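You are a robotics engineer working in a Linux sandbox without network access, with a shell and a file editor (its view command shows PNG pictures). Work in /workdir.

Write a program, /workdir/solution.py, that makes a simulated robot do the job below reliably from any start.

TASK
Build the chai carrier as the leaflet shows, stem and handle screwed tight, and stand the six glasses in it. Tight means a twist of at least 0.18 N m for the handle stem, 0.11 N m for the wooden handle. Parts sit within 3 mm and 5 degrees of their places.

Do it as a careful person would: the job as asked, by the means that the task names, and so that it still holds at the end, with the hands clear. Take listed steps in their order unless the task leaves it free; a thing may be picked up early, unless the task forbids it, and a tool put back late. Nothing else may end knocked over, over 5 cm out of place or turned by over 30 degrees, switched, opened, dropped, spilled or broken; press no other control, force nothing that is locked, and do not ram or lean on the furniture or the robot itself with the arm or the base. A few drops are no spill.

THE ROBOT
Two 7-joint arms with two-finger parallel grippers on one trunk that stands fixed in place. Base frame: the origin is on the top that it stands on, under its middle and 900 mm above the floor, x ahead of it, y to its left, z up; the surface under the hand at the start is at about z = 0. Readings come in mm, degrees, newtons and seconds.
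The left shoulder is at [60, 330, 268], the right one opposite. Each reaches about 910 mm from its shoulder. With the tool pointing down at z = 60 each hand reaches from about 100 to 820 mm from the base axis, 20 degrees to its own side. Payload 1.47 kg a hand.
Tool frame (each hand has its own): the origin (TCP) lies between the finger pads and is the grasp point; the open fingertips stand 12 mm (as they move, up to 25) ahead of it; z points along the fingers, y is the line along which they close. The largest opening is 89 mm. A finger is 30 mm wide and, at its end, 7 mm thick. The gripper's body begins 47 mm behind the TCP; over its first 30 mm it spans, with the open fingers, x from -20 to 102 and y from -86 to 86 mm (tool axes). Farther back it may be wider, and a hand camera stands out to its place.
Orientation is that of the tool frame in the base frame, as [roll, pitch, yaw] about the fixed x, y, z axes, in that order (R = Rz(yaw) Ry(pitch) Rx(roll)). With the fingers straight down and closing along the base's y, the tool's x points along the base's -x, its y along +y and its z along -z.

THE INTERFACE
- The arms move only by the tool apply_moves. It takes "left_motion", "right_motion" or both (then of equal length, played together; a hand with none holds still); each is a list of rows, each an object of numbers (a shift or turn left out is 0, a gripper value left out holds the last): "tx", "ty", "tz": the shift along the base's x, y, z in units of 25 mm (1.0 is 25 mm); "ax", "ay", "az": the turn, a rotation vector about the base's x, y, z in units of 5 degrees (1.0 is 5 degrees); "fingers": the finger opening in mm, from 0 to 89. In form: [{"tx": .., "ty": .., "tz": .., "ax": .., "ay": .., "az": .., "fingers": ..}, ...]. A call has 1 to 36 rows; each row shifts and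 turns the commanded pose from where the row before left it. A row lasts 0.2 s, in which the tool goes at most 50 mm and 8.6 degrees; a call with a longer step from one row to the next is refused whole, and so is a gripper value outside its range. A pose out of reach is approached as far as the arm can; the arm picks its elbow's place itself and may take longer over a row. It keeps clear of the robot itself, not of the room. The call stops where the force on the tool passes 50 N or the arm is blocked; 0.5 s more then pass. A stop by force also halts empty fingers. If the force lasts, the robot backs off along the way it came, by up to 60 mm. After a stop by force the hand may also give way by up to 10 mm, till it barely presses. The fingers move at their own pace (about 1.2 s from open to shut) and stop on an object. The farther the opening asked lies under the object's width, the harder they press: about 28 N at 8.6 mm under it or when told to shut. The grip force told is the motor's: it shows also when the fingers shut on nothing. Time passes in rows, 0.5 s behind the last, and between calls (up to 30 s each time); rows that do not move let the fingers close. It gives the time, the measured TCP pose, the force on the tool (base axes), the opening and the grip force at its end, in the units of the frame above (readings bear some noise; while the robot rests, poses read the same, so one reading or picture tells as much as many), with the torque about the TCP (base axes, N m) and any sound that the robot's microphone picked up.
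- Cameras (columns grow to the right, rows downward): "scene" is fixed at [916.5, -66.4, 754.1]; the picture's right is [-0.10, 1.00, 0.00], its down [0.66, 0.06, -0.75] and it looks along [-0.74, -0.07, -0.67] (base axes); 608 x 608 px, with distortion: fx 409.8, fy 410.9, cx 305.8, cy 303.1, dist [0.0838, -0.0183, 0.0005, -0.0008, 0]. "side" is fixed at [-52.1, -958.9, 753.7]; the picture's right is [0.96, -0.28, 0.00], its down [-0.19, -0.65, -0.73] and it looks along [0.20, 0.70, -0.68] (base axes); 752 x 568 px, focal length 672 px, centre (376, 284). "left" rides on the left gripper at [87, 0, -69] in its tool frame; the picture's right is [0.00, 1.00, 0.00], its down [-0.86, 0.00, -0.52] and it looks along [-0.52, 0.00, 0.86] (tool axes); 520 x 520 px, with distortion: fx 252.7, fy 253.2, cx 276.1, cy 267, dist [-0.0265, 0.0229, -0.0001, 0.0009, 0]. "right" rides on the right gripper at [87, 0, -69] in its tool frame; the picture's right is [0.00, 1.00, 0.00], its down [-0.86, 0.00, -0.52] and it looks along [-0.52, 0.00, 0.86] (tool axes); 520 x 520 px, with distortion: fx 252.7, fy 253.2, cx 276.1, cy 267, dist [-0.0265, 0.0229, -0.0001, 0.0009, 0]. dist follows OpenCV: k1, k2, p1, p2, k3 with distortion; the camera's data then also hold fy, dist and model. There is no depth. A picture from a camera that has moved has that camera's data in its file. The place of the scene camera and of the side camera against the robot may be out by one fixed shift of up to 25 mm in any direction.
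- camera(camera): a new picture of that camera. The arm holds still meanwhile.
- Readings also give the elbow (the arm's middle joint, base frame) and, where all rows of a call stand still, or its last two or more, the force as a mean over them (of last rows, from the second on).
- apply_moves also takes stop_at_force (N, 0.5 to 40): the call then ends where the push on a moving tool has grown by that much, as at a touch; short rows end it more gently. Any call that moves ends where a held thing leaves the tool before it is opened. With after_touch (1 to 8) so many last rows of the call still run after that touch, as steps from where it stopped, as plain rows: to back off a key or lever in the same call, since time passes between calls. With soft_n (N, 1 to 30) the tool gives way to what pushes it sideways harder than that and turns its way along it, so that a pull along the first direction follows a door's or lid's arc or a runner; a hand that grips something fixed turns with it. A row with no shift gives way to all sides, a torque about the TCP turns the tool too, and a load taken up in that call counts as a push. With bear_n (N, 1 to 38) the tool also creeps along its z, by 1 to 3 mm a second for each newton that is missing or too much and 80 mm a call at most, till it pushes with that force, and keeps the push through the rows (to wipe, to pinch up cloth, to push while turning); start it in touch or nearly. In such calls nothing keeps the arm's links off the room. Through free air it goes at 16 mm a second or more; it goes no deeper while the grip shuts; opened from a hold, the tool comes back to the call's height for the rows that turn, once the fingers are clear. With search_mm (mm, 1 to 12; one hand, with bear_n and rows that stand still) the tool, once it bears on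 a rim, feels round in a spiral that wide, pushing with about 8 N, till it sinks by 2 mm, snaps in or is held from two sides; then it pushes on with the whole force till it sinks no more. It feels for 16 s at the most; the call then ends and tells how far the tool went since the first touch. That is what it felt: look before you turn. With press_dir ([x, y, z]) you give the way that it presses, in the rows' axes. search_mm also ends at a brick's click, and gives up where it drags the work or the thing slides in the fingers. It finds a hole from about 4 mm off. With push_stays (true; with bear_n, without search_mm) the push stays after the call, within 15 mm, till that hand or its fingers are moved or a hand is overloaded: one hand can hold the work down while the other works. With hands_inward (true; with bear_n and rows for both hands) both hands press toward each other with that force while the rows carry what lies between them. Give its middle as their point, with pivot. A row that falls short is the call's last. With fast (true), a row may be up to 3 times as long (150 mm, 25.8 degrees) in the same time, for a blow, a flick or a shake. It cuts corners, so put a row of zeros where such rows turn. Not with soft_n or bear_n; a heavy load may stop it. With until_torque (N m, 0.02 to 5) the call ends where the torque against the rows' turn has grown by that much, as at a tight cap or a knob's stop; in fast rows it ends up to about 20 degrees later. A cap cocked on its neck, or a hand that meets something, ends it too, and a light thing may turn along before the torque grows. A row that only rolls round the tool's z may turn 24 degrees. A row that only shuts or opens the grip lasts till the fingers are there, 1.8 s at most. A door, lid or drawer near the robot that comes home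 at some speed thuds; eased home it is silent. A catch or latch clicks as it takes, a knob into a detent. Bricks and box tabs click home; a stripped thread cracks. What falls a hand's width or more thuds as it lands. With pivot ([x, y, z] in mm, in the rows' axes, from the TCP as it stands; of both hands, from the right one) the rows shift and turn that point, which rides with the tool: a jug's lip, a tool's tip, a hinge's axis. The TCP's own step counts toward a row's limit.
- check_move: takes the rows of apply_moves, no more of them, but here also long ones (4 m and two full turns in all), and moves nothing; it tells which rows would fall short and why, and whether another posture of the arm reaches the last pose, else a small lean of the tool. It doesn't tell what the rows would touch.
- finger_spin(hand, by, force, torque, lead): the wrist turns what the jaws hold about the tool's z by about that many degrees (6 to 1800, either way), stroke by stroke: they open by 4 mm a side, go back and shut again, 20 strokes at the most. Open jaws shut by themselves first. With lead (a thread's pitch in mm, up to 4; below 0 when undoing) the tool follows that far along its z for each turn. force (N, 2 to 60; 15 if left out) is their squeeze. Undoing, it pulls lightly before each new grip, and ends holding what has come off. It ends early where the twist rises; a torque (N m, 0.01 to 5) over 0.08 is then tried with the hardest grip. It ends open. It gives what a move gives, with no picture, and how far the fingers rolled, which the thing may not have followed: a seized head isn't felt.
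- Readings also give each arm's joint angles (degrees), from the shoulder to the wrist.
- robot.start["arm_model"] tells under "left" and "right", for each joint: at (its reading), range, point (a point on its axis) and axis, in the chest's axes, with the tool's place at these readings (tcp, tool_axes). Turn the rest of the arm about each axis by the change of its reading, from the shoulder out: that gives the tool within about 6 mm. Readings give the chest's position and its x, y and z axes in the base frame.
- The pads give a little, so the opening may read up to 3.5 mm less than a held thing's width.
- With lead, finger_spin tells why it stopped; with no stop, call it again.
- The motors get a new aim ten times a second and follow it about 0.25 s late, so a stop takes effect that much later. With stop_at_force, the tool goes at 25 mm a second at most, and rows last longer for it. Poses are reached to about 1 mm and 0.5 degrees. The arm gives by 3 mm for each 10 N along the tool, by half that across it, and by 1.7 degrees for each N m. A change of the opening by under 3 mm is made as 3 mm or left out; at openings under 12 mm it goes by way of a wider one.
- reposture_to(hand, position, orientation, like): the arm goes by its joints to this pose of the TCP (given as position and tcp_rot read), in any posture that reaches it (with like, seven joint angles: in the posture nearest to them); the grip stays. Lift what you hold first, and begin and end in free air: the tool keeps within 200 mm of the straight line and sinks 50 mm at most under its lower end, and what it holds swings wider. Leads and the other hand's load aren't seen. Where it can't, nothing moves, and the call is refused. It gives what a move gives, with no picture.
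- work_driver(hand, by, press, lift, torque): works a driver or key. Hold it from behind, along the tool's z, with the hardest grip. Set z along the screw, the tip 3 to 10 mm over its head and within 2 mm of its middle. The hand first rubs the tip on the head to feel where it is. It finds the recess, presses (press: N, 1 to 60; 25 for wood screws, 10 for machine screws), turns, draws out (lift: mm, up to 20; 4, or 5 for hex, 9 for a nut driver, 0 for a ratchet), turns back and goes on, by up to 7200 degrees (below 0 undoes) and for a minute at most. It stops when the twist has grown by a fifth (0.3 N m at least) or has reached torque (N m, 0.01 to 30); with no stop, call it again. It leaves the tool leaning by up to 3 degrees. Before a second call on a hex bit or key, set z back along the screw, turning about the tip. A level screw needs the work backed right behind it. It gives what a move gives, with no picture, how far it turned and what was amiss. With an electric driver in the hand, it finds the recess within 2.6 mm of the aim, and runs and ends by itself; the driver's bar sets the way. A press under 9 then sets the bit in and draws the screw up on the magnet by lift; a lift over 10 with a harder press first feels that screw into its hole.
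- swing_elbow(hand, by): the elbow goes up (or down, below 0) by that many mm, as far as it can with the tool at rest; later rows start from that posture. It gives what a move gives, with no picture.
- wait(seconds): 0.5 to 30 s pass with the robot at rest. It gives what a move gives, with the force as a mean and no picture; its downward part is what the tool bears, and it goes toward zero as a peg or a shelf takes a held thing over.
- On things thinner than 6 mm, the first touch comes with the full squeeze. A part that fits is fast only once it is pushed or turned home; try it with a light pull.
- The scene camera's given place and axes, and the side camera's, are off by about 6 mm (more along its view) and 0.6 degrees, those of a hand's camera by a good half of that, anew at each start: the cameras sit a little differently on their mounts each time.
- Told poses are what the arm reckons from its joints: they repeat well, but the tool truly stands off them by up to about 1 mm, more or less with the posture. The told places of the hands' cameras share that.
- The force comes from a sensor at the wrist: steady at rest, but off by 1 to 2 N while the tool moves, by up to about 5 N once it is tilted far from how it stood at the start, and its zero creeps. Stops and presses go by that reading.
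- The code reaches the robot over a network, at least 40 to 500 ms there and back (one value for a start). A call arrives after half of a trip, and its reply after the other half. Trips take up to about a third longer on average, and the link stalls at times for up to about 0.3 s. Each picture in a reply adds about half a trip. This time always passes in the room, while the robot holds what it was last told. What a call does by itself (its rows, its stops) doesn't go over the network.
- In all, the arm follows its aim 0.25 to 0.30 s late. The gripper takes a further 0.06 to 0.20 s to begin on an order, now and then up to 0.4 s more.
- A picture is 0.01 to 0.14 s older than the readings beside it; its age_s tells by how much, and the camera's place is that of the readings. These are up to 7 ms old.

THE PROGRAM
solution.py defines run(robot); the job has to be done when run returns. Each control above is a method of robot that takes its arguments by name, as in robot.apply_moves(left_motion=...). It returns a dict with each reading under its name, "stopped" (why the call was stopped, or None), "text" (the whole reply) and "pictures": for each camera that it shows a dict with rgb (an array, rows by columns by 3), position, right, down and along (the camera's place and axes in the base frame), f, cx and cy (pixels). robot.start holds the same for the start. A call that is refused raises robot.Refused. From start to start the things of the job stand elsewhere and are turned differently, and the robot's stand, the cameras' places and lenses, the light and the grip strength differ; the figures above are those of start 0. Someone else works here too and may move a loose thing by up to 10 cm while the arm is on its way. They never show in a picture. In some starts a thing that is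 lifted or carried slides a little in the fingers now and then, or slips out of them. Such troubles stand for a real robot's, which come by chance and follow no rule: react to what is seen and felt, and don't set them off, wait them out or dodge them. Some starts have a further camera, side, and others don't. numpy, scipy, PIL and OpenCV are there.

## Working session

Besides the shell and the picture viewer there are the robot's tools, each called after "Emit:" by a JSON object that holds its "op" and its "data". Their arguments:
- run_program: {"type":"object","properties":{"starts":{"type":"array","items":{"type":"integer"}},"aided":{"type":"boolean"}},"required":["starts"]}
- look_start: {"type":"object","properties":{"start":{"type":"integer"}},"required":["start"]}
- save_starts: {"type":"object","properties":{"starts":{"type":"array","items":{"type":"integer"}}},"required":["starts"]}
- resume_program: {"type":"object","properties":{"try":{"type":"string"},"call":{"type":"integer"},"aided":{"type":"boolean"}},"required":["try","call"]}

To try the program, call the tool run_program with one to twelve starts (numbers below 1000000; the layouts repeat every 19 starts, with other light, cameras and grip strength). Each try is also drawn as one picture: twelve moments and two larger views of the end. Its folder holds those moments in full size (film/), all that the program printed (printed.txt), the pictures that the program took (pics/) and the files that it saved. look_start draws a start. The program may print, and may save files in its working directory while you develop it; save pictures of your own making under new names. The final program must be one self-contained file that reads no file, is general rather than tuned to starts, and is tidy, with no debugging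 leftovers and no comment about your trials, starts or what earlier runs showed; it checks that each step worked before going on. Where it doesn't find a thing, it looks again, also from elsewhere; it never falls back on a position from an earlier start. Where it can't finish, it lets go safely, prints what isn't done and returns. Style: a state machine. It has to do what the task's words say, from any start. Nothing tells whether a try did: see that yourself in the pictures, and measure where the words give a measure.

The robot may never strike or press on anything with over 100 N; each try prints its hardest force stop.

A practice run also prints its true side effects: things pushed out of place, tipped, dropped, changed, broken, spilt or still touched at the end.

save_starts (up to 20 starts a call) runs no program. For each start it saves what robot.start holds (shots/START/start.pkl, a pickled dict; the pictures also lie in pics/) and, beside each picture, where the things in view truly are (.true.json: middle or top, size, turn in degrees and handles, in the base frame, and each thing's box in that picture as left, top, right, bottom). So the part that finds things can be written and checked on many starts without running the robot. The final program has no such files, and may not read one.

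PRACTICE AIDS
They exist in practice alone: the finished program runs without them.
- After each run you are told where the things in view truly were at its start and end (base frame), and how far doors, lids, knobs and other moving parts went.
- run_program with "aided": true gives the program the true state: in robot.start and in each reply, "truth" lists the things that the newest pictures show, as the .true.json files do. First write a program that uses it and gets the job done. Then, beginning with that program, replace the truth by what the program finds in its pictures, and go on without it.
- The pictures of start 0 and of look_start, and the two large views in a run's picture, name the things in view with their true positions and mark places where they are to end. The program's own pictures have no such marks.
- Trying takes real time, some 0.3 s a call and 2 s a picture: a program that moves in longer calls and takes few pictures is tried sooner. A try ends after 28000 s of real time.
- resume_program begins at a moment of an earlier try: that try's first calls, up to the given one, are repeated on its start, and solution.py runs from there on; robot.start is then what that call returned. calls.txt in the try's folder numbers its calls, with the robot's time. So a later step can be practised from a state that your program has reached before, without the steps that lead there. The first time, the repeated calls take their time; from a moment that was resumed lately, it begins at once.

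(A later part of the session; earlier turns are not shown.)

```bash
cd /workdir && sed -n 561,1090p solution.py
```

```text
                return
            except Refusal:
                continue
        raise Refusal(f'the robot refuses every way for the {self.name} arm')

    def reposture(self, posture, pose):
        stopped = self.call('reposture_to', hand=self.name, position=pose[:3, 3].tolist(),
                            orientation=roll_pitch_yaw(pose).tolist(), like=posture.tolist())
        self.aim = self.pose if stopped else pose
        if stopped:
            raise Trouble(stopped)

    def rows(self, steps, pace, twist):
        """Rows through the steps, which are poses or finger openings, at so many mm and degrees a row."""
        rows, last = [], self.aim
        for step in steps:
            if np.isscalar(step):
                rows.append({'fingers': float(step)})
                continue
            spin = Rotation.from_matrix(step[:3, :3] @ last[:3, :3].T).as_rotvec(degrees=True)
            way = (step - last)[:3, 3]
            count = 1 + int(max(norm(way) / pace, norm(spin) / twist) - .01)
            values = np.r_[way / 25, spin / 5] / count
            rows += [dict(zip(('tx', 'ty', 'tz', 'ax', 'ay', 'az'), values.tolist()))] * count
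            last = step
        return rows, last

    def reaches(self, pose):
        reply = self.robot.check_move(**{f'{self.name}_motion': self.rows([pose], 30, 8)[0]})
        return 'fall short' not in reply['text']

    def glide(self, *steps, pace=30, twist=8, **options):
        """Moves the tool along straight lines; returns why it stopped early, if it did."""
        rows, goal = self.rows(steps, pace, twist)
        if self.world.beyond(goal) and goal is not self.aim:
            options = options or {'stop_at_force': 5}
        for first in range(0, len(rows), 36):
            stopped = self.call('apply_moves', **{f'{self.name}_motion': rows[first:first + 36]}, **options)
            if stopped:
                break
        astray = norm((self.pose - goal)[:3, 3]) > 6
        self.aim = self.pose if stopped or astray else goal
        return stopped or ('the arm fell short' if astray else None)

    def move(self, *steps, **options):
        stopped = self.glide(*steps, **options)
        if stopped:
            raise Trouble(stopped)

    def rise(self, height, **options):
        """Goes straight up to at least this height, and out from among the other things."""
        height = World.OVER_ALL if self.world.beyond(self.aim) else height
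        if height > self.aim[2, 3]:
            self.move(shift(z=height - self.aim[2, 3]) @ self.aim, **options)


def rolled(pose, angle, lead=0.):
    """Poses that roll a tool clockwise from above, sinking by the lead for each full turn."""
    return [pose @ turn(z=part) @ shift(z=lead * part / 360) for part in np.linspace(0, angle, 4)[1:]]


def ball_gap(centres, radii, others, other_radii):
    squares = (centres ** 2).sum(-1)[:, :, None] + (others ** 2).sum(-1)[:, None] - 2 * centres @ others.swapaxes(1, 2)
    return (np.sqrt(np.maximum(squares, 0)) - radii[:, None] - other_radii).min((1, 2))


# ---------------------------------------------------------------- pictures

Sighting = namedtuple('Sighting', 'pose score seen')
Sighting.__doc__ = "A fitted pose, the contrast along the thing's outline there (0 to 1), and the share of it in view."


def best_of(sightings):
    return max(sightings, key=lambda sighting: sighting.score)


def ramp(values, none, full):
    return np.clip((values - none) / (full - none), 0, 1)


def materials(rgb):
    """How much each pixel looks like each material, judged by its hue against that of the table."""
    smooth = gaussian_filter(rgb.astype(float), (.7, .7, 0))
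    red, green, blue = np.moveaxis(np.log(smooth + 4), -1, 0)
    warmth, tint = red - blue, green - (red + blue) / 2
    lit = (smooth.mean(2) > 50) & (smooth.max(2) < 235)
    lit[int(.8 * len(lit)):] = False
    table = lit & (abs(warmth - .2) < .35)
    for _ in range(3):
        white = np.median(warmth[table]), np.median(tint[table])
        table = lit & (abs(warmth - white[0]) < .15)
    warmth, tint = warmth - white[0], tint - white[1]
    brass = ramp(tint, .11, .24) * ramp(warmth, .25, .5)
    tint = tint - .14 * warmth
    return {'brass': brass,
            'teak': ramp(tint, -.025, -.1) * ramp(warmth, -.05, .1),
            'pine': ramp(warmth, .12, .48) * ramp(tint, -.09, -.04),
            'veil': 8 * (green - red) * (1 - brass),
            'glass': ramp(tint, -.01, .06) * ramp(tint, .17, .12) * (1 - brass) * ramp(smooth.mean(2), 15, 30)}


def pick_out(image, pixels):
    return map_coordinates(image, (pixels[..., 1], pixels[..., 0]), order=1)


def paint(mask, polygon, value):
    cv2.fillPoly(mask, [np.round(polygon).astype(np.int32)], int(value))


class View:
    """A picture from a hand's camera, with the parts of it that the hand and its load leave open."""

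    def __init__(self, picture, arm):
        self.arm, self.evidence = arm, materials(picture['rgb'])
        self.colours = gaussian_filter(np.moveaxis(picture['rgb'], -1, 0).astype(float), (0, .6, .6))
        self.told = shift(*picture['position'])
        self.told[:3, :3] = Rotation.from_matrix(np.c_[picture['right'], picture['down'], picture['along']]).as_matrix()
        self.focus = np.array([picture['f'], picture.get('fy', picture['f'])])
        self.centre = np.array([picture['cx'], picture['cy']])
        self.lens = picture.get('dist', np.zeros(5))
        self.past_hand = np.zeros(picture['rgb'].shape[:2], np.uint8)
        self.past_hand[4:int(.83 * len(self.past_hand)), 4:-4] = 1
        for finger in np.split(hand_balls(arm.opening)[11:], 2):
            skin = finger[:, None, :3] + (finger[:, None, 3:] + 2) * np.r_[np.eye(3), -np.eye(3)]
            pixels = self.project(apply(arm.pose, skin.reshape(-1, 3)))
            paint(self.past_hand, cv2.convexHull(pixels.astype(np.float32)), 0)
        past_load = self.past([Thing(arm.load.kind, arm.pose @ arm.hold)] if arm.load else [])
        self.open = cv2.erode(self.past_hand & past_load, np.ones((9, 9), np.uint8))

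    @property
    def pose(self):
        return self.told @ self.arm.mount

    def project(self, points):
        local = apply(inverse(self.pose), points)
        flat = np.clip(local[..., :2] / np.maximum(local[..., 2:], 5), -3, 3)
        k1, k2, p1, p2, k3 = self.lens
        square = np.minimum((flat ** 2).sum(-1, keepdims=True), 2.5)
        bent = flat * (1 + square * (k1 + square * (k2 + square * k3)) + 2 * flat @ [[p2], [p1]]) + square * (p2, p1)
        return bent * self.focus + self.centre

    def contours(self, thing):
        """The closed outlines of a thing from here, in its own frame: (points, material, whether it is a hole)."""
        eye = apply(inverse(thing.pose), self.pose[None, :3, 3])[0]
        if thing.kind in PLATES:
            return plate_contours(thing, eye)
        contours = []
        for piece in thing.pieces:
            points = rims(piece)
            if thing.kind != 'pillar' or piece.heights[0] > 0 or not thing.upright or thing.place[2] > 10:
                pixels = self.project(apply(thing.pose, points))
                order = cv2.convexHull(pixels.astype(np.float32), returnPoints=False).ravel()
                order = np.r_[order, order[0]]
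                way = np.r_[0, np.cumsum(norm(np.diff(pixels[order], axis=0)))]
                marks = np.linspace(0, way[-1], int(np.clip(way[-1] / 2, 12, 100)), endpoint=False)
                outline = np.transpose([np.interp(marks, way, axis) for axis in points[order].T])
                contours.append((outline, piece.material, False))
        return contours

    def past(self, things):
        """The part of the picture that the things don't cover."""
        mask = np.ones_like(self.past_hand)
        for thing in things:
            for points, _, hollow in self.contours(thing):
                paint(mask, self.project(apply(thing.pose, points)), hollow)
        return mask

    def without(self, things):
        view = copy(self)
        view.open = self.open & cv2.erode(self.past(things), np.ones((5, 5), np.uint8))
        return view

    def edges(self, thing, reach, held=False):
        """Along the open part of the outline: points, pixels, outward normals, evidence profiles; and its share."""
        steps = np.arange(-reach - 3, reach + 3.1, .5)
        contours = self.contours(thing)
        outlines = [self.project(apply(thing.pose, points)) for points, _, _ in contours]
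        parts, total = [], 0
        for (points, material, hollow), pixels in zip(contours, outlines):
            normals = outward(pixels) * (-1 if hollow else 1)
            keep = np.ones(len(points), bool)
            if thing.kind not in PLATES:
                for other in outlines:
                    if other is not pixels:
                        keep &= ((pixels[:, None] - other) * outward(other)).sum(-1).max(1) > .5
            total += keep.sum()
            keep &= pick_out(self.past_hand if held else self.open, pixels) > 0
            profiles = pick_out(self.evidence[material], (pixels[:, None] + steps[:, None] * normals[:, None])[keep])
            parts.append((points[keep], pixels[keep], normals[keep], profiles))
        points, pixels, normals, profiles = (np.concatenate(column) for column in zip(*parts))
        return points, pixels, normals, profiles, len(points) / max(total, 1)

    def shows(self, thing):
        """The share of a thing's outline that is in view."""
        return self.edges(thing, 0)[4]

    def sharpen(self, pixels, normals):
        """Moves points that lie near an edge onto the steepest change of colour."""
        steps = np.arange(-2.25, 2.3, .5)
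        profiles = np.array([pick_out(plane, pixels[:, None] + steps[:, None] * normals[:, None])
                             for plane in self.colours])
        change = (profiles[..., -2:] - profiles[..., :2]).sum(-1, keepdims=True)
        slopes = (np.diff(profiles) * change).sum(0)
        weights = np.maximum(slopes - .5 * slopes.max(1, keepdims=True), 1e-9)
        return pixels + (weights @ (steps[1:] - .25) / weights.sum(1))[:, None] * normals


def outward(pixels):
    """The outward normals of a closed outline."""
    along = np.roll(pixels, -1, 0) - np.roll(pixels, 1, 0)
    normals = along[:, ::-1] * (1, -1) / np.maximum(norm(along), 1e-6)[:, None]
    return normals * np.sign((normals * (pixels - pixels.mean(0))).sum())


def plate_contours(plate, eye):
    """The edge of a plate, its pads or holes, and on the deck the pillars' tips."""
    (low, high), _, material, length, width = plate.pieces[0]

    def wall(points, normals, low=low, high=high):
        """A wall that faces the eye ends at its foot, any other at its top."""
        return points * (1, 1, 0) + UP * np.where(((eye - points) * normals).sum(1, keepdims=True) < 0, high, low)

    sides = []
    for normal, half, span in zip(circle(4), (length, width) * 2, (width, length) * 2):
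        marks = np.linspace(6 - span, span - 6, span // 3)[:, None]
        sides.append(wall(half * normal + marks * np.cross(UP, normal), normal))
    contours, ring = [(np.concatenate(sides), material, False)], circle(36)
    contours += [(pad + 24 * ring if plate.kind == 'base' else wall(pad + 27 * ring, -ring), material, True)
                 for pad in plate.pads]
    if plate.kind == 'deck':
        contours += [(wall(corner + 4 * ring[::2], ring[::2], high, high + 4), 'brass', False) for corner in CORNERS]
    return contours


def steepest(profiles, reach):
    """Where each profile falls most, and by how much."""
    places = np.arange(-reach, reach + .1, .5)
    sums = np.cumsum(np.pad(profiles, ((0, 0), (1, 0))), 1)
    count = len(places)
    falls = (sums[:, 6:6 + count] - sums[:, :count] - sums[:, 13:] + sums[:, 7:7 + count]) / 6
    best = (falls - .1 * abs(places) / (reach + 1)).argmax(1)
    peak = falls[np.arange(len(best)), best]
    weights = np.maximum(falls - .6 * peak[:, None], 1e-9) * (abs(places - places[best, None]) < 2.5)
    return (weights * places).sum(1) / weights.sum(1), peak


def fit(thing, views, reaches=(6, 3, 2), spread=(20, 20, 0, 0, 0, 20), frame=None, mount=False):
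    """Moves a pose of the thing till its outline meets the edges in the views.

    The reaches say how many pixels away an edge is sought, round by round. The spread gives the expected shifts and
    turns, about the thing's middle or, for a held thing, the tool's frame. With mount, the camera's seat on the hand
    is fitted as well.
    """
    held, arm = frame is not None, views[0].arm
    frame = frame if held else shift(*thing.middle)
    spread = np.r_[spread, mount * np.array([4, 4, 4, .6, .6, .6])]
    free, own, trial = spread > 0, inverse(frame) @ thing.pose, Thing(thing.kind, thing.pose, thing.pads)

    def misses(shares):
        values = np.zeros(12)
        values[free] = shares * spread[free]
        trial.pose = frame @ shift(*values[:3]) @ turn(*values[3:6]) @ own
        if mount:
            arm.mount = shift(*values[6:9]) @ turn(*values[9:])
        return np.concatenate([((view.project(apply(trial.pose, points)) - marks) * normals).sum(1)
                               for view, points, marks, normals in targets] + [[]])

    shares = np.zeros(free.sum())
    for reach in reaches:
        targets, weights = [], []
        for view in views:
            points, pixels, normals, profiles, _ = view.edges(trial, reach, held)
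            offsets, falls = steepest(profiles, reach)
            marks = pixels + offsets[:, None] * normals
            targets.append((view, points, view.sharpen(marks, normals) if reach < 3 else marks, normals))
            weights.append(ramp(falls, .12, .6))
        weights = np.concatenate(weights)
        for _ in range(3):
            now = misses(shares)
            gain = np.transpose([(misses(shares + 1e-3 * step) - now) / 1e-3 for step in np.eye(len(shares))])
            trust = weights / (1 + (now / (.4 * reach)) ** 2)
            shares -= np.linalg.solve((gain.T * trust) @ gain + np.eye(len(shares)), gain.T @ (trust * now) + shares)
        misses(shares)
    profiles, shown = zip(*[view.edges(trial, 0, held)[3:] for view in views])
    falls = steepest(np.concatenate(profiles), 0)[1]
    return Sighting(trial.pose, falls.sum() / max(len(falls), 15), max(shown))


# ---------------------------------------------------------------- choosing grips and places

# For each kind: height of the grip on its axis, width there, opening to come with, TCP height to carry at.
Handling = namedtuple('Handling', 'height width opening hover')
HANDLING = {
    'base': Handling(70, 8, 30, 200),
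    'rack': Handling(14, 42, 60, 170),
    'pillar': Handling(49, 14, 28, 180),
    'stem': Handling(72, 24, 42, 200),
    'handle': Handling(31, 24, 44, 230),
    'glass': Handling(77, 58, 69, 235),
}
Grip = namedtuple('Grip', 'cost pose width opening')
Grip.__doc__ = "The tool's pose in the frame of the thing that it holds."
Plan = namedtuple('Plan', 'cost arm grip picks targets places')
LEANS = 0, 15, -15, 30, -30, 45
# Further grips on a toppled thing: height on its axis, width there, play of the fingers, leans, cost.
FLANKS = {'pillar': [(30, 14, 8, (90, 120), 30), (21, 14, 8, (90, 120), 35)],
          'stem': [(31, 17, 14, (90, 75, 105, 60, 120), 0), (18, 17, 10, (90, 120), 35)],
          'glass': [(42, 52, 8, (90, 75, 115), 30), (14, 46, 8, (90, 115, 135), 35)],
          'handle': [(18.5, 80, 9, (30, 150), 0), (23.5, 80, 9, (60, 90), 5), (9, 80, 9, (120,), 50)]}


def grips(thing, leans):
    """The ways to hold the thing as it stands or lies now, cheapest first."""
    height, width, opening, _ = HANDLING[thing.kind]
    if thing.kind == 'rack':  # it is held by the web between two of its holes
        back = max(height, fingertip(width) + 2 - thing.place[2]) - 3
        return [Grip(12 * (x != 0) + 3 * abs(lean), shift(x, 0, 3) @ tool(0, lean) @ shift(z=-back), width, opening)
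                for lean in ((0, 10, -10, 20, -20) if thing.place[2] > 10 else (0,)) for x in (0, -78, 78)]
    bar = thing.kind == 'handle'  # it is held across its bar while it stands, else from end to end
    if thing.upright:
        return [Grip(abs(lean), shift(z=height) @ tool(90 * bar, lean), width, opening) for lean in leans]
    # A thing that lies is taken aslant near its top to be stood up, or anyhow to be laid down elsewhere.
    choices = [(height - (16 if thing.kind == 'pillar' else 4), width, 14, lean, .5 * max(0, abs(lean) - 45))
               for lean in (-45, -30, -60, 60, 75, -75, 90, -90, 110, -110, -125) if not bar]
    choices += [(height, width, play, side * lean, cost + abs(lean - leans[0]) / 2)
                for height, width, play, leans, cost in FLANKS[thing.kind] for lean in leans for side in (-1, 1)]
    found = []
    for height, width, play, lean, cost in choices:
        sin, cos = np.sin(np.radians(abs(lean))), np.cos(np.radians(lean))
        back = max(0, fingertip(width) + (15.5 * abs(cos) + 2.5 - LYING[thing.kind][0]) / sin)
        found.append(Grip(cost, shift(z=height - 14 * cos) @ tool(0, lean) @ shift(z=-back), width, width + play))
    return sorted(found, key=lambda grip: grip.cost)


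class Planner:
    def __init__(self, world, arms):
        self.world, self.arms, self.random = world, arms, np.random.default_rng(0)

    def stations(self, arm, thing, grip, poses, costs=0):
        """Stations for the tool poses, with the thing in this grip."""
        beneath = {'rack': self.world.all('rest'), 'handle': self.world.built('stem')}.get(thing.kind, [])
        bulk = arm.bulk(grip.opening, thing, inverse(grip.pose))
        return arm.stations(poses, costs, bulk, [thing] + beneath, HANDLING[thing.kind].hover) if poses else []

    def picks(self, arm, thing, grip):
        poses = [pose @ grip.pose for pose in thing.likenesses(thing.pose)]
        return self.stations(arm, thing, grip, [pose for pose in poses if pose[2, 2] < -.4])

    def places(self, arm, thing, grip, targets):
        """Stations that put the thing, held so, at one of the (cost, pose) targets."""
        return self.stations(arm, thing, grip, [pose @ grip.pose for _, pose in targets],
                             np.array([cost for cost, _ in targets]))

    def plan(self, thing, targets, leans=LEANS):
        """The cheapest arm and grip that take the thing from where it is to a target, if any does."""
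        best = None
        for grip in grips(thing, leans):
            if best and best.cost < grip.cost + 30:
                break
            for arm in self.arms:
                picks = self.picks(arm, thing, grip)
                places = picks and self.places(arm, thing, grip, targets)
                cost = places and grip.cost + picks[0].cost + places[0].cost + 24 / len(places)
                if places and (not best or cost < best.cost):
                    best = Plan(cost, arm, grip, picks, targets, places)
        return best

    def hindrance(self, thing, planning, *arguments):
        """The loose thing that most keeps a way of planning from a plan, and the zones to take it out of."""
        things = self.world.things
        movable = [other for other in self.world.loose('glass', 'stem') if other is not thing]
        self.world.things = [other for other in things if other not in movable]
        plan = movable and planning(thing, *arguments)
        self.world.things = things
        if not plan:
            return None
        poses, balls = np.array([plan.picks[0].pose, plan.places[0].pose]), hand_balls(plan.grip.opening)
        worst = min(movable, key=lambda other: (other.distance(apply(poses, balls[:, :3])) - balls[:, 3]).min())
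        return worst, [Thing('zone', shift(*(pose @ shift(z=-back))[:2, 3])) for pose in poses for back in (0, 130)]

    def spots(self, thing, avoid=(), count=8):
        """Free (cost, place) spots on the table, well apart, the handiest for both arms first."""
        x, y = np.meshgrid(np.arange(110, self.world.edge - 30, 15), np.arange(-450, 451, 15))
        grid = np.c_[x.ravel(), y.ravel(), np.full(x.size, 12.)]
        others = [other for other in self.world.things if other is not thing] + self.arms[0].trunk + list(avoid)
        gaps = np.min([other.distance(grid + other.place[2] * UP) for other in others], 0)
        gaps -= {'glass': 29, 'stem': 25}.get(thing.kind, 40)
        costs = 800 / np.clip(gaps, 1, 70) + 30 * (norm(grid - thing.place) < 60) + 3 * self.random.random(len(grid))
        for arm in self.arms:
            reach = norm((grid - arm.shoulder)[:, :2])
            costs += .5 * np.maximum(0, 240 - reach) + .15 * np.maximum(0, reach - 540)
        found = []
        for index in np.argsort(costs):
            if gaps[index] > 20 and len(found) < count and all(norm(grid[index] - place) > 60 for _, place in found):
                found.append((costs[index], grid[index] * (1, 1, 0)))
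        return found

    def standing_spots(self, thing, avoid=()):
        return [(cost, shift(*place) @ turn(z=angle))
                for cost, place in self.spots(thing, avoid) for angle in range(0, 360, 30)]

    def lying_spots(self, thing, avoid=()):
        return [(cost, lying(thing.kind, place, direction))
                for cost, place in self.spots(thing, avoid) for direction in range(0, 360, 30)]

    def relay(self, thing, avoid):
        """A plan to move a thing elsewhere: upright if one grip does that, else lying so that the next one does."""
        plan = thing.kind != 'pillar' and self.plan(thing, self.standing_spots(thing, avoid))
        if thing.upright or plan and plan.cost < 85:
            return plan
        grip = grips(thing, ())[0]
        laid = [(cost, pose @ turn(z=180)) for cost, pose in self.lying_spots(thing, avoid)]
        laid = [(station.cost, pose) for arm in self.arms for station in self.places(arm, thing, grip, laid)[:15]
                for pose in thing.likenesses(station.pose @ inverse(grip.pose))]
        return self.plan(thing, laid) or plan

    def roll(self, thing):
        """The arm and stations that put closed fingertips on a toppled thing, and its way into the open."""
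        bar = thing.kind == 'handle'

        def crowding(way):
            points = apply(thing.pose, thing.points) + (48 if bar else 25) * way
            gaps = [other.distance(points) for other in self.world.things if other is not thing]
            gaps += [part.distance(points) - 40 for part in self.arms[0].trunk] + [self.world.edge + 10 - points[:, 0]]
            return np.exp(-np.array(gaps) / 25).sum() * self.random.uniform(1, 1.3)

        way = min(circle(12) if bar else np.outer((1, -1), thing.pose[:3, 1]), key=crowding)
        plumb = thing.middle + np.outer(range(40), UP)
        top = plumb[thing.distance(plumb) < 0][-1]
        hands = [(lean + abs(skew) / 2, turn(*lean * np.cross(UP, way)) @ tool(heading(way) + flip + skew))
                 for lean in (0, 20, 35) for flip in (0, 180) for skew in (0, -25, 25)]
        costs, poses = zip(*[(cost + 2 * lead, shift(*top + lead * way) @ hand @ shift(z=-fingertip(0)))
                             for lead in (-11, -4, 2, 6) for cost, hand in hands])
        plans = [(arm, arm.stations(poses, np.array(costs), arm.bulk(0), [thing], 180)) for arm in self.arms]
        plans = sorted((plan for plan in plans if plan[1]), key=lambda plan: plan[1][0].cost)
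        if not plans:
            raise Trouble(f'no finger reaches the {thing.kind}')
        return *plans[0], way

    def uncover(self):
        """A plan to shift the rack along its rest, if a pillar lies by it or may have rolled under it."""
        world = self.world
        if not (world.loose('rack') and world.all('rest')):
            return None
        rack, rest = world.one('rack'), world.one('rest')
        causes = [pillar for pillar in world.loose('pillar') if rack.distance(pillar.middle) < 30]
        causes += world.all('board') * (len(world.all('pillar')) < len(CORNERS))
        others = [thing for thing in world.things if thing not in (rack, rest, *causes)] + self.arms[0].trunk
        targets = []
        for y in range(-120, 121, 10) if causes else ():
            moved = Thing('rack', rack.pose @ shift(y=y))
            gain = norm(moved.place - causes[0].place) - norm(rack.place - causes[0].place)
            gap = min(other.distance(apply(moved.pose, rims(rack.pieces[0], 150))).min() for other in others)
            if gain > 15 and gap > 10 and norm((moved.place - rest.place)[:2]) < 65:
                targets.append((-gain, moved.pose))
        return self.plan(rack, targets)

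    def site(self):
        """Where the base should stand for the build, and the loose things that are in its way there."""
        base, right = self.world.one('base'), self.arms[0]
        steps = np.arange(-240, 241, 12)
        moves = np.array(np.meshgrid(steps, steps, np.arange(-90, 91, 10))).reshape(3, -1).T

        def poses(moves):
            stack = np.tile(base.pose, (len(moves), 1, 1))
            stack[:, :3, :3] = Rotation.from_euler('z', moves[:, 2:], degrees=True).as_matrix() @ base.pose[:3, :3]
            stack[:, :2, 3] += moves[:, :2]
            return stack

        stack = poses(moves)
        corners, centres = apply(stack, CORNERS)[..., :2], stack[:, :2, 3]
        seats = np.concatenate([corners, apply(stack, PADS)[..., :2]], 1)
        nearest = np.repeat((130, 208, 145), (4, 2, 4))  # to a shoulder: the corners, the middle pads, the outer pads
        spare = np.min([norm(seats - arm.shoulder[:2]) - nearest for arm in self.arms], (0, 2))
        good = (spare > 0) & (norm(corners - right.shoulder[:2]).max(1) < 600)
        good &= (norm(corners).min(1) > 105) & (norm(centres) > 190) & (centres[:, 0] < self.world.edge - 85)
        good &= (corners[..., 0].min(1) > 40) & (corners[..., 0].max(1) < self.world.edge)
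        costs = norm(moves * (1, 1, 2)) + (60 + 3 * np.maximum(0, 15 - spare)) * moves.any(1)
        moves, costs = moves[good], costs[good]
        loose = self.world.loose('glass', 'stem')
        fixed = self.world.loose('rack', 'rest', 'board') + right.trunk
        blocked = np.zeros((len(loose + fixed), len(moves)), bool)
        for row, thing in enumerate(loose + fixed):
            points = apply(thing.pose, thing.points)
            points = np.c_[points[:, :2], np.full(len(points), 8.)][points[:, 2] < 40]
            margin = min(12, base.distance(points).min() - .5)
            for share in (.2, .4, .6, .8, 1):
                local = abs(apply(inverse(poses(moves * share)), points))
                blocked[row] |= box_distance(local[..., 0] - 130, local[..., 1] - 84).min(1) < margin
        costs = costs + 150 * blocked[:len(loose)].sum(0) + 1e6 * blocked[len(loose):].any(0)
        if not len(costs) or costs.min() > 1e6:
            return base.pose, []
        best = costs.argmin()
        return poses(moves[best:best + 1])[0], [thing for thing, hit in zip(loose, blocked[:, best]) if hit]


# ---------------------------------------------------------------- finding the things

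CELL = 4
COUNTS = {'base': 1, 'rack': 1, 'handle': 1, 'stem': 1, 'pillar': 4, 'glass': 6}
# The least contrast along its outline for a sighting of a thing, and for a part that is looked for in its seat.
CONTRAST = {'base': .35, 'rack': .3, 'deck': .3, 'handle': .25, 'stem': .35, 'pillar': .33, 'glass': .2}
SEATED_CONTRAST = {'pillar': .16, 'rack': .16, 'stem': .16, 'handle': .16, 'brim': .1}


def cells(x_low, x_high, y_low, y_high):
    x, y = np.meshgrid(np.arange(x_low, x_high, CELL), np.arange(y_low, y_high, CELL), indexing='ij')
    return np.stack([x, y, 0 * x], -1).astype(float)


def cells_round(place, reach):
    return cells(place[0] - reach, place[0] + reach, place[1] - reach, place[1] + reach)


def stances(kind):
    """The ways a thing may rest: its pose at the origin, heights to look at, turns to try, whether on any ground."""
    if kind in PLATES:
        top = SHAPES[kind][0].heights[1]
        return [(shift(z=foot), [foot + top], range(0, 180, 5), not foot)
                for foot in ((20, 0) if kind == 'rack' else (0,))]
    on_side = lying(kind, (0, 0), 0), [LYING[kind][0]], range(0, 180 if kind == 'pillar' else 360, 15), True
    if kind == 'handle':
        level = (shift(z=BOARD), BOARD + 26, False), (shift(), 26, True), (shift(z=32) @ turn(y=180), 12, True)
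        return [(pose, [height], range(0, 180, 15), anywhere) for pose, height, anywhere in level] + [on_side]
    if kind == 'pillar':  # in a hole, or on top of the board or the base
        return [(shift(z=foot), [foot + 22, foot + 44], [0], False) for foot in (BOARD - 10, BOARD)] + [on_side]
    return [(shift(), {'stem': [12, 40, 68], 'glass': [20, 50, 78]}[kind], [0], False), on_side]


def template(thing, height):
```

```bash
cd /workdir && sed -n 1091,1460p solution.py
```

```text
    """Weights that add up the evidence inside a thing's section and take off that round it."""
    half = CELL * (42 if thing.kind in PLATES else 16)
    grid = cells(-half, half + 1, -half, half + 1) + (height - .1) * UP
    distance = thing.distance(grid)
    inside, around = distance < 0, (distance > 3) & (distance < 13)
    if thing.kind in PLATES:
        rounds = norm((grid[:, :, None] - apply(thing.pose, PADS))[..., :2]).min(-1)
        inside, around = inside & (rounds > 28), around | (rounds < 22)
    return inside / inside.sum() - around / around.sum()


def candidates(kind, views, ground, count):
    """The likeliest poses of a kind of thing on a grid of places, well apart."""
    def section(height):
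        evidence = seen = 0
        for view in views:
            pixels = view.project(grid + height * UP)
            weight = pick_out(view.open, pixels) / norm(grid - view.pose[:3, 3]) ** 4
            evidence += weight * pick_out(view.evidence[SHAPES[kind][0].material], pixels)
            seen += weight
        return evidence / np.maximum(seen, 1e-20)

    for stance, heights, turns, anywhere in stances(kind):
        grid = ground * (1, 1, anywhere)
        sections = [section(height) for height in heights]
        poses = [turn(z=angle) @ stance for angle in turns]
        scores = np.array([np.mean([cv2.filter2D(picture, -1, template(Thing(kind, pose), height))
                                    for picture, height in zip(sections, heights)], 0) for pose in poses])
        for _ in range(count):
            index, *cell = np.unravel_index(scores.argmax(), scores.shape)
            if scores.max() < .15:
                break
            yield shift(*grid[tuple(cell)]) @ poses[index]
            if turns[-1] > 180:
                yield shift(*grid[tuple(cell)]) @ turn(z=180) @ poses[index]
            scores[:, norm(grid - grid[tuple(cell)]) < (24 if kind == 'pillar' else 44)] = 0


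def collides(thing, others):
    """Whether a thing would be where another already is."""
    core = thing.core
    if thing.upright and thing.kind != 'pillar':
        core = np.r_[core, core * (1, 1, 0) + 8 * UP]
    return any(other.distance(core).min() < (18 if thing.kind == 'glass' else 4) for other in others)


class Eyes:
    def __init__(self, robot, world, arms):
        self.robot, self.world, self.arms = robot, world, arms
        self.calibrated = set()

    def look(self, arm):
        return View(self.robot.camera(camera=arm.name)['pictures'][arm.name], arm)

    def find(self, kind, views, count, known, grid=cells(-100, 640, -800, 640)):
        """Up to so many things of a kind that the views show, besides the known ones."""
        sightings = []
        for pose in candidates(kind, views, self.world.ground(grid, kind), count + 2):
            thing = Thing(kind, pose)
            near = sorted(views, key=lambda view: -view.shows(thing) / norm(view.pose[:3, 3] - thing.place))[:6]
            if not collides(thing, known):
                sightings.append(fit(thing, near, (8, 4, 2, 2) if kind in PLATES else (5, 3, 2)))
            if len(views) > 1 and abs(pose[2, 2]) < .5:
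                sightings += self.propped(thing, near)
        found = {}
        for pose, score, seen in sorted(sightings, key=lambda sighting: -sighting.score):
            thing = Thing(kind, pose)
            if score > CONTRAST[kind] and not collides(thing, [*known, *found]):
                found[thing] = seen
        return [thing for thing, seen in found.items() if seen > .6][:count]

    def propped(self, thing, views):
        """Sightings of a toppled thing with one end on the table and the other on the edge of something flat."""
        across, middle = np.cross(UP, thing.pose[:3, 1 if thing.kind == 'handle' else 2]), thing.middle
        flats = [flat for flat in self.world.flats() if abs(flat.distance(middle)) < 35]
        for tilt in (18, -18, 26, -26, 34, -34) if flats else ():
            pose = shift(*middle) @ turn(*tilt * across) @ shift(*-middle) @ thing.pose
            pose = shift(z=-apply(pose, thing.points)[:, 2].min()) @ pose
            pose, score, seen = fit(Thing(thing.kind, pose), views, (5, 3, 2))
            gap = min(flat.distance(Thing(thing.kind, pose).core).min() for flat in flats) - LYING[thing.kind][0]
            yield Sighting(pose, score - .04 - .015 * max(gap, 0), seen)

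    def follow(self, views, thing, tolerance=12):
        """The pose of a thing that should be about where it was, or None if the views don't show it there."""
        pose, score, seen = best_of(fit(thing, views, reaches) for reaches in ((3, 2, 2), (7, 4, 2, 2)))
        near = norm(Thing(thing.kind, pose).middle - thing.middle) < tolerance
        glossy = thing.kind in ('base', 'pillar', 'stem')
        return pose if near and score > CONTRAST[thing.kind] * (.7 if glossy else 1) and seen > .12 else None

    def calibrate(self, arm, views):
        """Finds how a hand's camera sits on its mount, from views of the base all round."""
        base = self.world.one('base')
        pose, score, _ = fit(base, [view for view in views if view.arm is arm], (14, 8, 4, 2, 2), mount=True)
        if score < .55:
            arm.mount = np.eye(4)
            raise Trouble(f'the {arm.name} camera does not show the base clearly')
        self.calibrated.add(arm)
        self.world.move(base, pose)

    def find_carrier(self, views):
        """Finds the base, and with it what is built in."""
        world = self.world
        if not world.all('base'):
            world.things += self.find('base', views, 1, [])
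        elif not self.follow_carrier(views):
            base = world.one('base')
            for top in self.find(world.top().kind, views, 1, []):
                world.move(base, top.pose @ turn(z=180 * (top.pose[:, 0] @ base.pose[:, 0] < 0)))

    def follow_carrier(self, views):
        pose = self.follow(views, self.world.top(), 20) if views else None
        if pose is not None:
            self.world.move(self.world.one('base'), pose)
        return pose is not None

    def check_carrier(self, views):
        """Makes sure that the carrier is where it was, unless the views show too little of it."""
        if any(view.shows(self.world.top()) > .15 for view in views) and not self.follow_carrier(views):
            raise Trouble('the carrier is not where it was')

    def find_built(self, views):
        """Takes note of parts that have come to rest in the seats now due."""
        world, kind = self.world, self.world.due()
        base = world.one('base')
        for seat in world.open_seats(kind) if kind else []:
            for angle in range(0, 180, 12 if kind == 'handle' else 180):
                trial = Thing(kind, base.pose @ shift(z=5 * (kind in TWISTS)) @ seat @ turn(z=angle))
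                if self.offset(views, trial) is not None:
                    trial.seat = inverse(base.pose) @ trial.pose
                    world.things.append(trial)
                    break

    def lying_contrast(self, views, place):
        """How well a pillar shows lying over a place, where it could pass for one that stands."""
        found = [pillar for pillar in self.find('pillar', views, 1, [], cells_round(place, 48)) if not pillar.upright]
        return sum(fit(pillar, views, ()).score for pillar in found if pillar.distance(place) < 8)

    def offset(self, views, part):
        """How far a part shows off its pose on the carrier, or None if the views don't show it there."""
        part = Thing('brim', part.pose) if part.kind == 'glass' else part
        views = [view for view in views if view.shows(part) > .5]
        if not views:
            return None
        if part.kind == 'rack':
            pose, score, _ = fit(part, views, spread=(3, 3, 8, 3, 3, 1))
        else:
            pose, score, _ = fit(part, views, (3, 2, 2), (2, 2, 0, 0, 0, 4 * (part.kind == 'handle')))
        if part.kind == 'pillar' and self.lying_contrast(views, part.place + 17 * UP) > 2.1 * score:
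            return None
        offsets, limit = apply(pose - part.pose, part.points), 3 if part.kind == 'pillar' else 4.5
        return offsets.mean(0) if score > SEATED_CONTRAST[part.kind] and norm(offsets).max() < limit else None

    def find_parts(self, views):
        """Finds all loose parts anew; returns whether none is missing."""
        world = self.world
        self.find_built(views)
        stands = world.all('rest') + world.all('board')
        known = world.carrier() + self.arms[0].trunk
        for kind in list(COUNTS)[1:]:
            missing = COUNTS[kind] - sum(thing.kind == kind for thing in known)
            brass = [thing for thing in known if thing.kind in ('stem', 'pillar')]
            known += self.find(kind, [view.without(brass) for view in views], missing, known) if missing else []
        parts = [thing for thing in known if thing.kind in COUNTS]
        if not stands:
            stands += [Thing('rest', thing.pose @ shift(z=-20)) for thing in parts if thing.kind == 'rack']
            stands += [Thing('board', shift(*thing.place[:2]) @ turn(z=90)) for thing in parts
                       if thing.kind in ('pillar', 'handle')]
            world.edge = max(thing.middle[0] for thing in parts) + 25
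        world.things = parts + stands
        return len(parts) == sum(COUNTS.values())

    def newcomers(self, view, place):
        """Takes note of glasses that now stand near a place; returns whether there are any."""
        found = self.find('glass', [view], 2, self.world.things + self.arms[0].trunk, cells_round(place, 160))
        found = [glass for glass in found if glass.upright and glass.place[0] < self.world.edge + 20
                 and fit(glass, [view], (2,)).score > .3]
        self.world.things += found
        return bool(found)

    def inspect(self, arm):
        """Looks whether the rack has tipped or slid in the fingers, and takes note of it."""
        view, held = self.look(arm), arm.pose @ arm.hold
        slips = np.eye(4), turn(y=12), turn(y=-12), shift(z=12), shift(z=-12)
        pose, score, _ = best_of(fit(Thing('rack', arm.pose @ slip @ arm.hold), [view], (12, 6, 2, 2),
                                     (5, 2, 5, 1, 8, 2), arm.pose) for slip in slips)
        if score > .25 and norm(apply(pose - held, arm.load.points)).mean() > 3.5:
            arm.hold = inverse(arm.pose) @ pose


# ---------------------------------------------------------------- handling the things

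PITCH = 1.25  # of both threads
ROUND_ABOUT = [shift(*1.2 * ring * way) for ring in range(5) for way in circle(6 * ring or 1)]
TURNED_ABOUT = [turn(z=angle) for angle in (0, .4, -.4, .8, -.8)] + ROUND_ABOUT[1:7]
# How far above its seat each part meets a hole or a stud, and how it feels its way in there.
ENTRIES = {'pillar': [(10, ROUND_ABOUT)], 'rack': [(22, ROUND_ABOUT), (10, TURNED_ABOUT)],
           'stem': [(16, ROUND_ABOUT)], 'handle': [(12, ROUND_ABOUT)]}


class Hands:
    """Picking, placing, inserting and screwing, each checked by sight or by feel."""

    def __init__(self, world, eyes, planner):
        self.world, self.eyes, self.planner = world, eyes, planner
        self.unseen = []  # places where a thing did not show from close by

    def hover(self, arm, stations):
        """Brings the hand over the first of the stations that the arm can go down to."""
        arm.other.park()
        for station in stations[:6]:
            with suppress(Refusal):
                arm.travel(station.posture, station.hover)
                if arm.reaches(station.pose):
                    return station
            arm.barred.append(station.posture)
        raise Trouble(f'the {arm.name} hand cannot get there')

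    def approach(self, arm, thing, stations, short=0):
        """Looks at a thing from above a station and comes down, or so far short; returns that pose as now seen."""
        station = self.hover(arm, stations)
        on_thing = inverse(thing.pose) @ station.pose
        view = self.eyes.look(arm)
        seen = self.eyes.follow([view], thing)
        if seen is None and any(norm(thing.middle - place) < 5 for place in self.unseen):
            seen = thing.pose  # a new survey has found it there all the same: glare or a finger hides it
        if seen is None:
            self.unseen.append(thing.middle)
            raise Trouble(f'the {thing.kind} is not where it was')
        self.world.move(thing, seen)
        if self.eyes.newcomers(view, thing.place):
            raise Trouble(f'a glass has been moved next to the {thing.kind}')
        pose = seen @ on_thing
        if (arm.glide(shift(z=station.hover[2, 3] - pose[2, 3]) @ pose, shift(z=42) @ pose)
                or arm.glide(shift(z=short) @ pose, pace=5, stop_at_force=7)):
            arm.barred.append(station.posture)
            if self.world.beyond(pose):
                self.world.leeway = 3
            raise Trouble(f'the hand is stopped on its way down to the {thing.kind}')
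        return pose

    def grasp(self, thing, plan):
        arm, grip = plan.arm, plan.grip
        arm.move(grip.opening)
        pose = self.approach(arm, thing, plan.picks)
        x, _, z = (inverse(arm.pose) @ pose)[:3, 3]
        arm.move(0 if grip.width < 20 else grip.width - 10)
        if abs(arm.opening - grip.width) > 5:
            raise Trouble(f'the fingers have no proper grip on the {thing.kind}')
        arm.load, arm.grip, arm.hold = thing, grip, shift(x, 0, z) @ inverse(grip.pose)

    def pick(self, thing, plan):
        arm = plan.arm
        self.grasp(thing, plan)
        thing.seat = None
        clear = arm.berth(thing) @ arm.aim
        arm.move(shift(z=3) @ arm.aim, shift(z=4) @ clear, shift(z=20) @ clear, pace=6)
        arm.rise(HANDLING[thing.kind].hover)

    def carry(self, arm, targets, onto=None):
        """Brings the load over the best of the (cost, pose) targets, on the table or on a thing; returns that pose."""
        for _ in range(4):
            frame = onto.pose if onto else np.eye(4)
            stations = self.planner.places(arm, arm.load, arm.grip._replace(pose=inverse(arm.hold)),
                                           [(cost, frame @ pose) for cost, pose in targets])
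            target = self.hover(arm, stations).pose @ arm.hold
            if not arm.holds():
                raise Trouble(f'the {arm.load.kind} has left the fingers')
            if arm.load.kind == 'rack':  # it fills the camera's view
                return inverse(frame) @ target
            view = self.eyes.look(arm)
            if onto:
                self.eyes.check_carrier([view])
            if not self.eyes.newcomers(view, target[:3, 3]):
                return inverse(frame) @ target
        raise Trouble(f'no place stays free for the {arm.load.kind}')

    def release(self, arm, pose, seat=None):
        thing = arm.load
        arm.load, thing.seat = None, seat
        self.world.move(thing, pose)
        arm.move(arm.grip.opening, shift(z=24) @ arm.aim, pace=8)
        arm.rise(HANDLING[thing.kind].hover)

    def lower(self, arm, pose):
        """Lowers the load till it touches; returns how far the hand then is above its place for the pose."""
        down, posture = pose @ inverse(arm.hold), arm.posture
        above = arm.aim[2, 3] - down[2, 3]
        if arm.glide(shift(z=above) @ down, shift(z=min(48, above)) @ down):
            arm.barred.append(posture)
            raise Trouble(f'the {arm.name} hand is stopped on its way down')
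        if above < 24 or not arm.glide(shift(z=24) @ down, pace=5, stop_at_force=3):
            arm.glide(shift(z=-6) @ down, pace=2, stop_at_force=3)
        height = (arm.pose - down)[2, 3]
        if not arm.holds():
            raise Trouble(f'the {arm.load.kind} has left the fingers')
        if height > 24:
            raise Trouble(f'the {arm.load.kind} met something on its way down')
        return height

    def set_down(self, arm, pose, seat=None):
        self.lower(arm, pose)
        self.release(arm, pose, seat)

    def retake(self, arm, thing, pose):
        """Takes a thing that was just set down at a pose again, in the same grip, and lifts it a little."""
        down = pose @ inverse(arm.hold)
        arm.move(shift(z=42) @ down)
        arm.move(down, pace=5, stop_at_force=7)
        arm.move(arm.grip.width - 10)
        arm.load = thing
        arm.move(shift(z=8) @ down, pace=4)

    def gauge(self, arm, pose):
        """Touches the load down beside the pose at which it enters, to learn how far it has slid in the fingers."""
        if arm.load.kind == 'rack':
            self.eyes.inspect(arm)
        beside = 9 * arm.aim[:3, 1]
        inward = beside @ (self.world.one('base').place - pose[:3, 3]) > 0
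        slid = self.lower(arm, shift(*beside if inward else -beside) @ pose)
        if slid < -5:
            raise Trouble(f'the {arm.load.kind} finds nothing beneath it')
        if slid > 8 and arm.load.kind == 'pillar':  # in the fingertips alone it would swing aside at each touch
            arm.move(arm.grip.opening, shift(z=-slid) @ arm.aim, 0, pace=8)
            if not arm.holds():
                raise Trouble('the fingers have lost the pillar')
        else:
            arm.hold = shift(*-slid * arm.aim[2, :3]) @ arm.hold
        arm.move(shift(z=3) @ arm.aim)

    def enter(self, arm, pose, depth, offsets):
        """Pecks round about where the load goes in, so far above its pose; returns that pose as felt, or None."""
        force, torque = arm.force, arm.torque

        def touches():
            return arm.push - force[2] > 3 or norm(arm.torque - torque) > .15

        for offset in offsets:
            entry = shift(z=depth) @ pose @ offset @ inverse(arm.hold)
            arm.move(shift(z=2.5) @ entry, shift(z=-3) @ entry, pace=1.5)
            for _ in range(4):  # a load that has sunk a little is on a bevel, which pushes it the right way
                aside = (arm.force - force)[:2]
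                if touches() and (arm.pose - entry)[2, 3] < -1.1 and norm(aside) > 1:
                    arm.move(shift(*.6 * aside / norm(aside)) @ arm.aim)
            if not touches():
                return shift(z=3 - depth) @ arm.aim @ arm.hold
            arm.move(shift(z=5.5) @ arm.aim)
            if touches():
                break
        return None

    def insert(self, arm, pose):
        """Enters the load stage by stage, and anew with a wider search if that fails; returns its pose as felt."""
        stages = ENTRIES[arm.load.kind]
        for pecks in 19, 37, 61:
            self.gauge(arm, shift(z=stages[0][0]) @ pose)
            felt = pose
            for depth, offsets in stages:
                felt = None if felt is None else self.enter(arm, felt, depth, offsets[:pecks])
            if felt is not None:
                return felt
            arm.move(shift(z=40) @ arm.aim, pace=8)
        raise Trouble(f'the {arm.load.kind} does not go in')

    def push_home(self, arm, pose, seat=None):
        free = arm.push
        arm.move(shift(z=-.8) @ pose @ inverse(arm.hold), pace=3)
        if arm.push - free > 12:
            raise Trouble(f'the {arm.load.kind} sticks on its way in')
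        self.release(arm, pose, seat)
```

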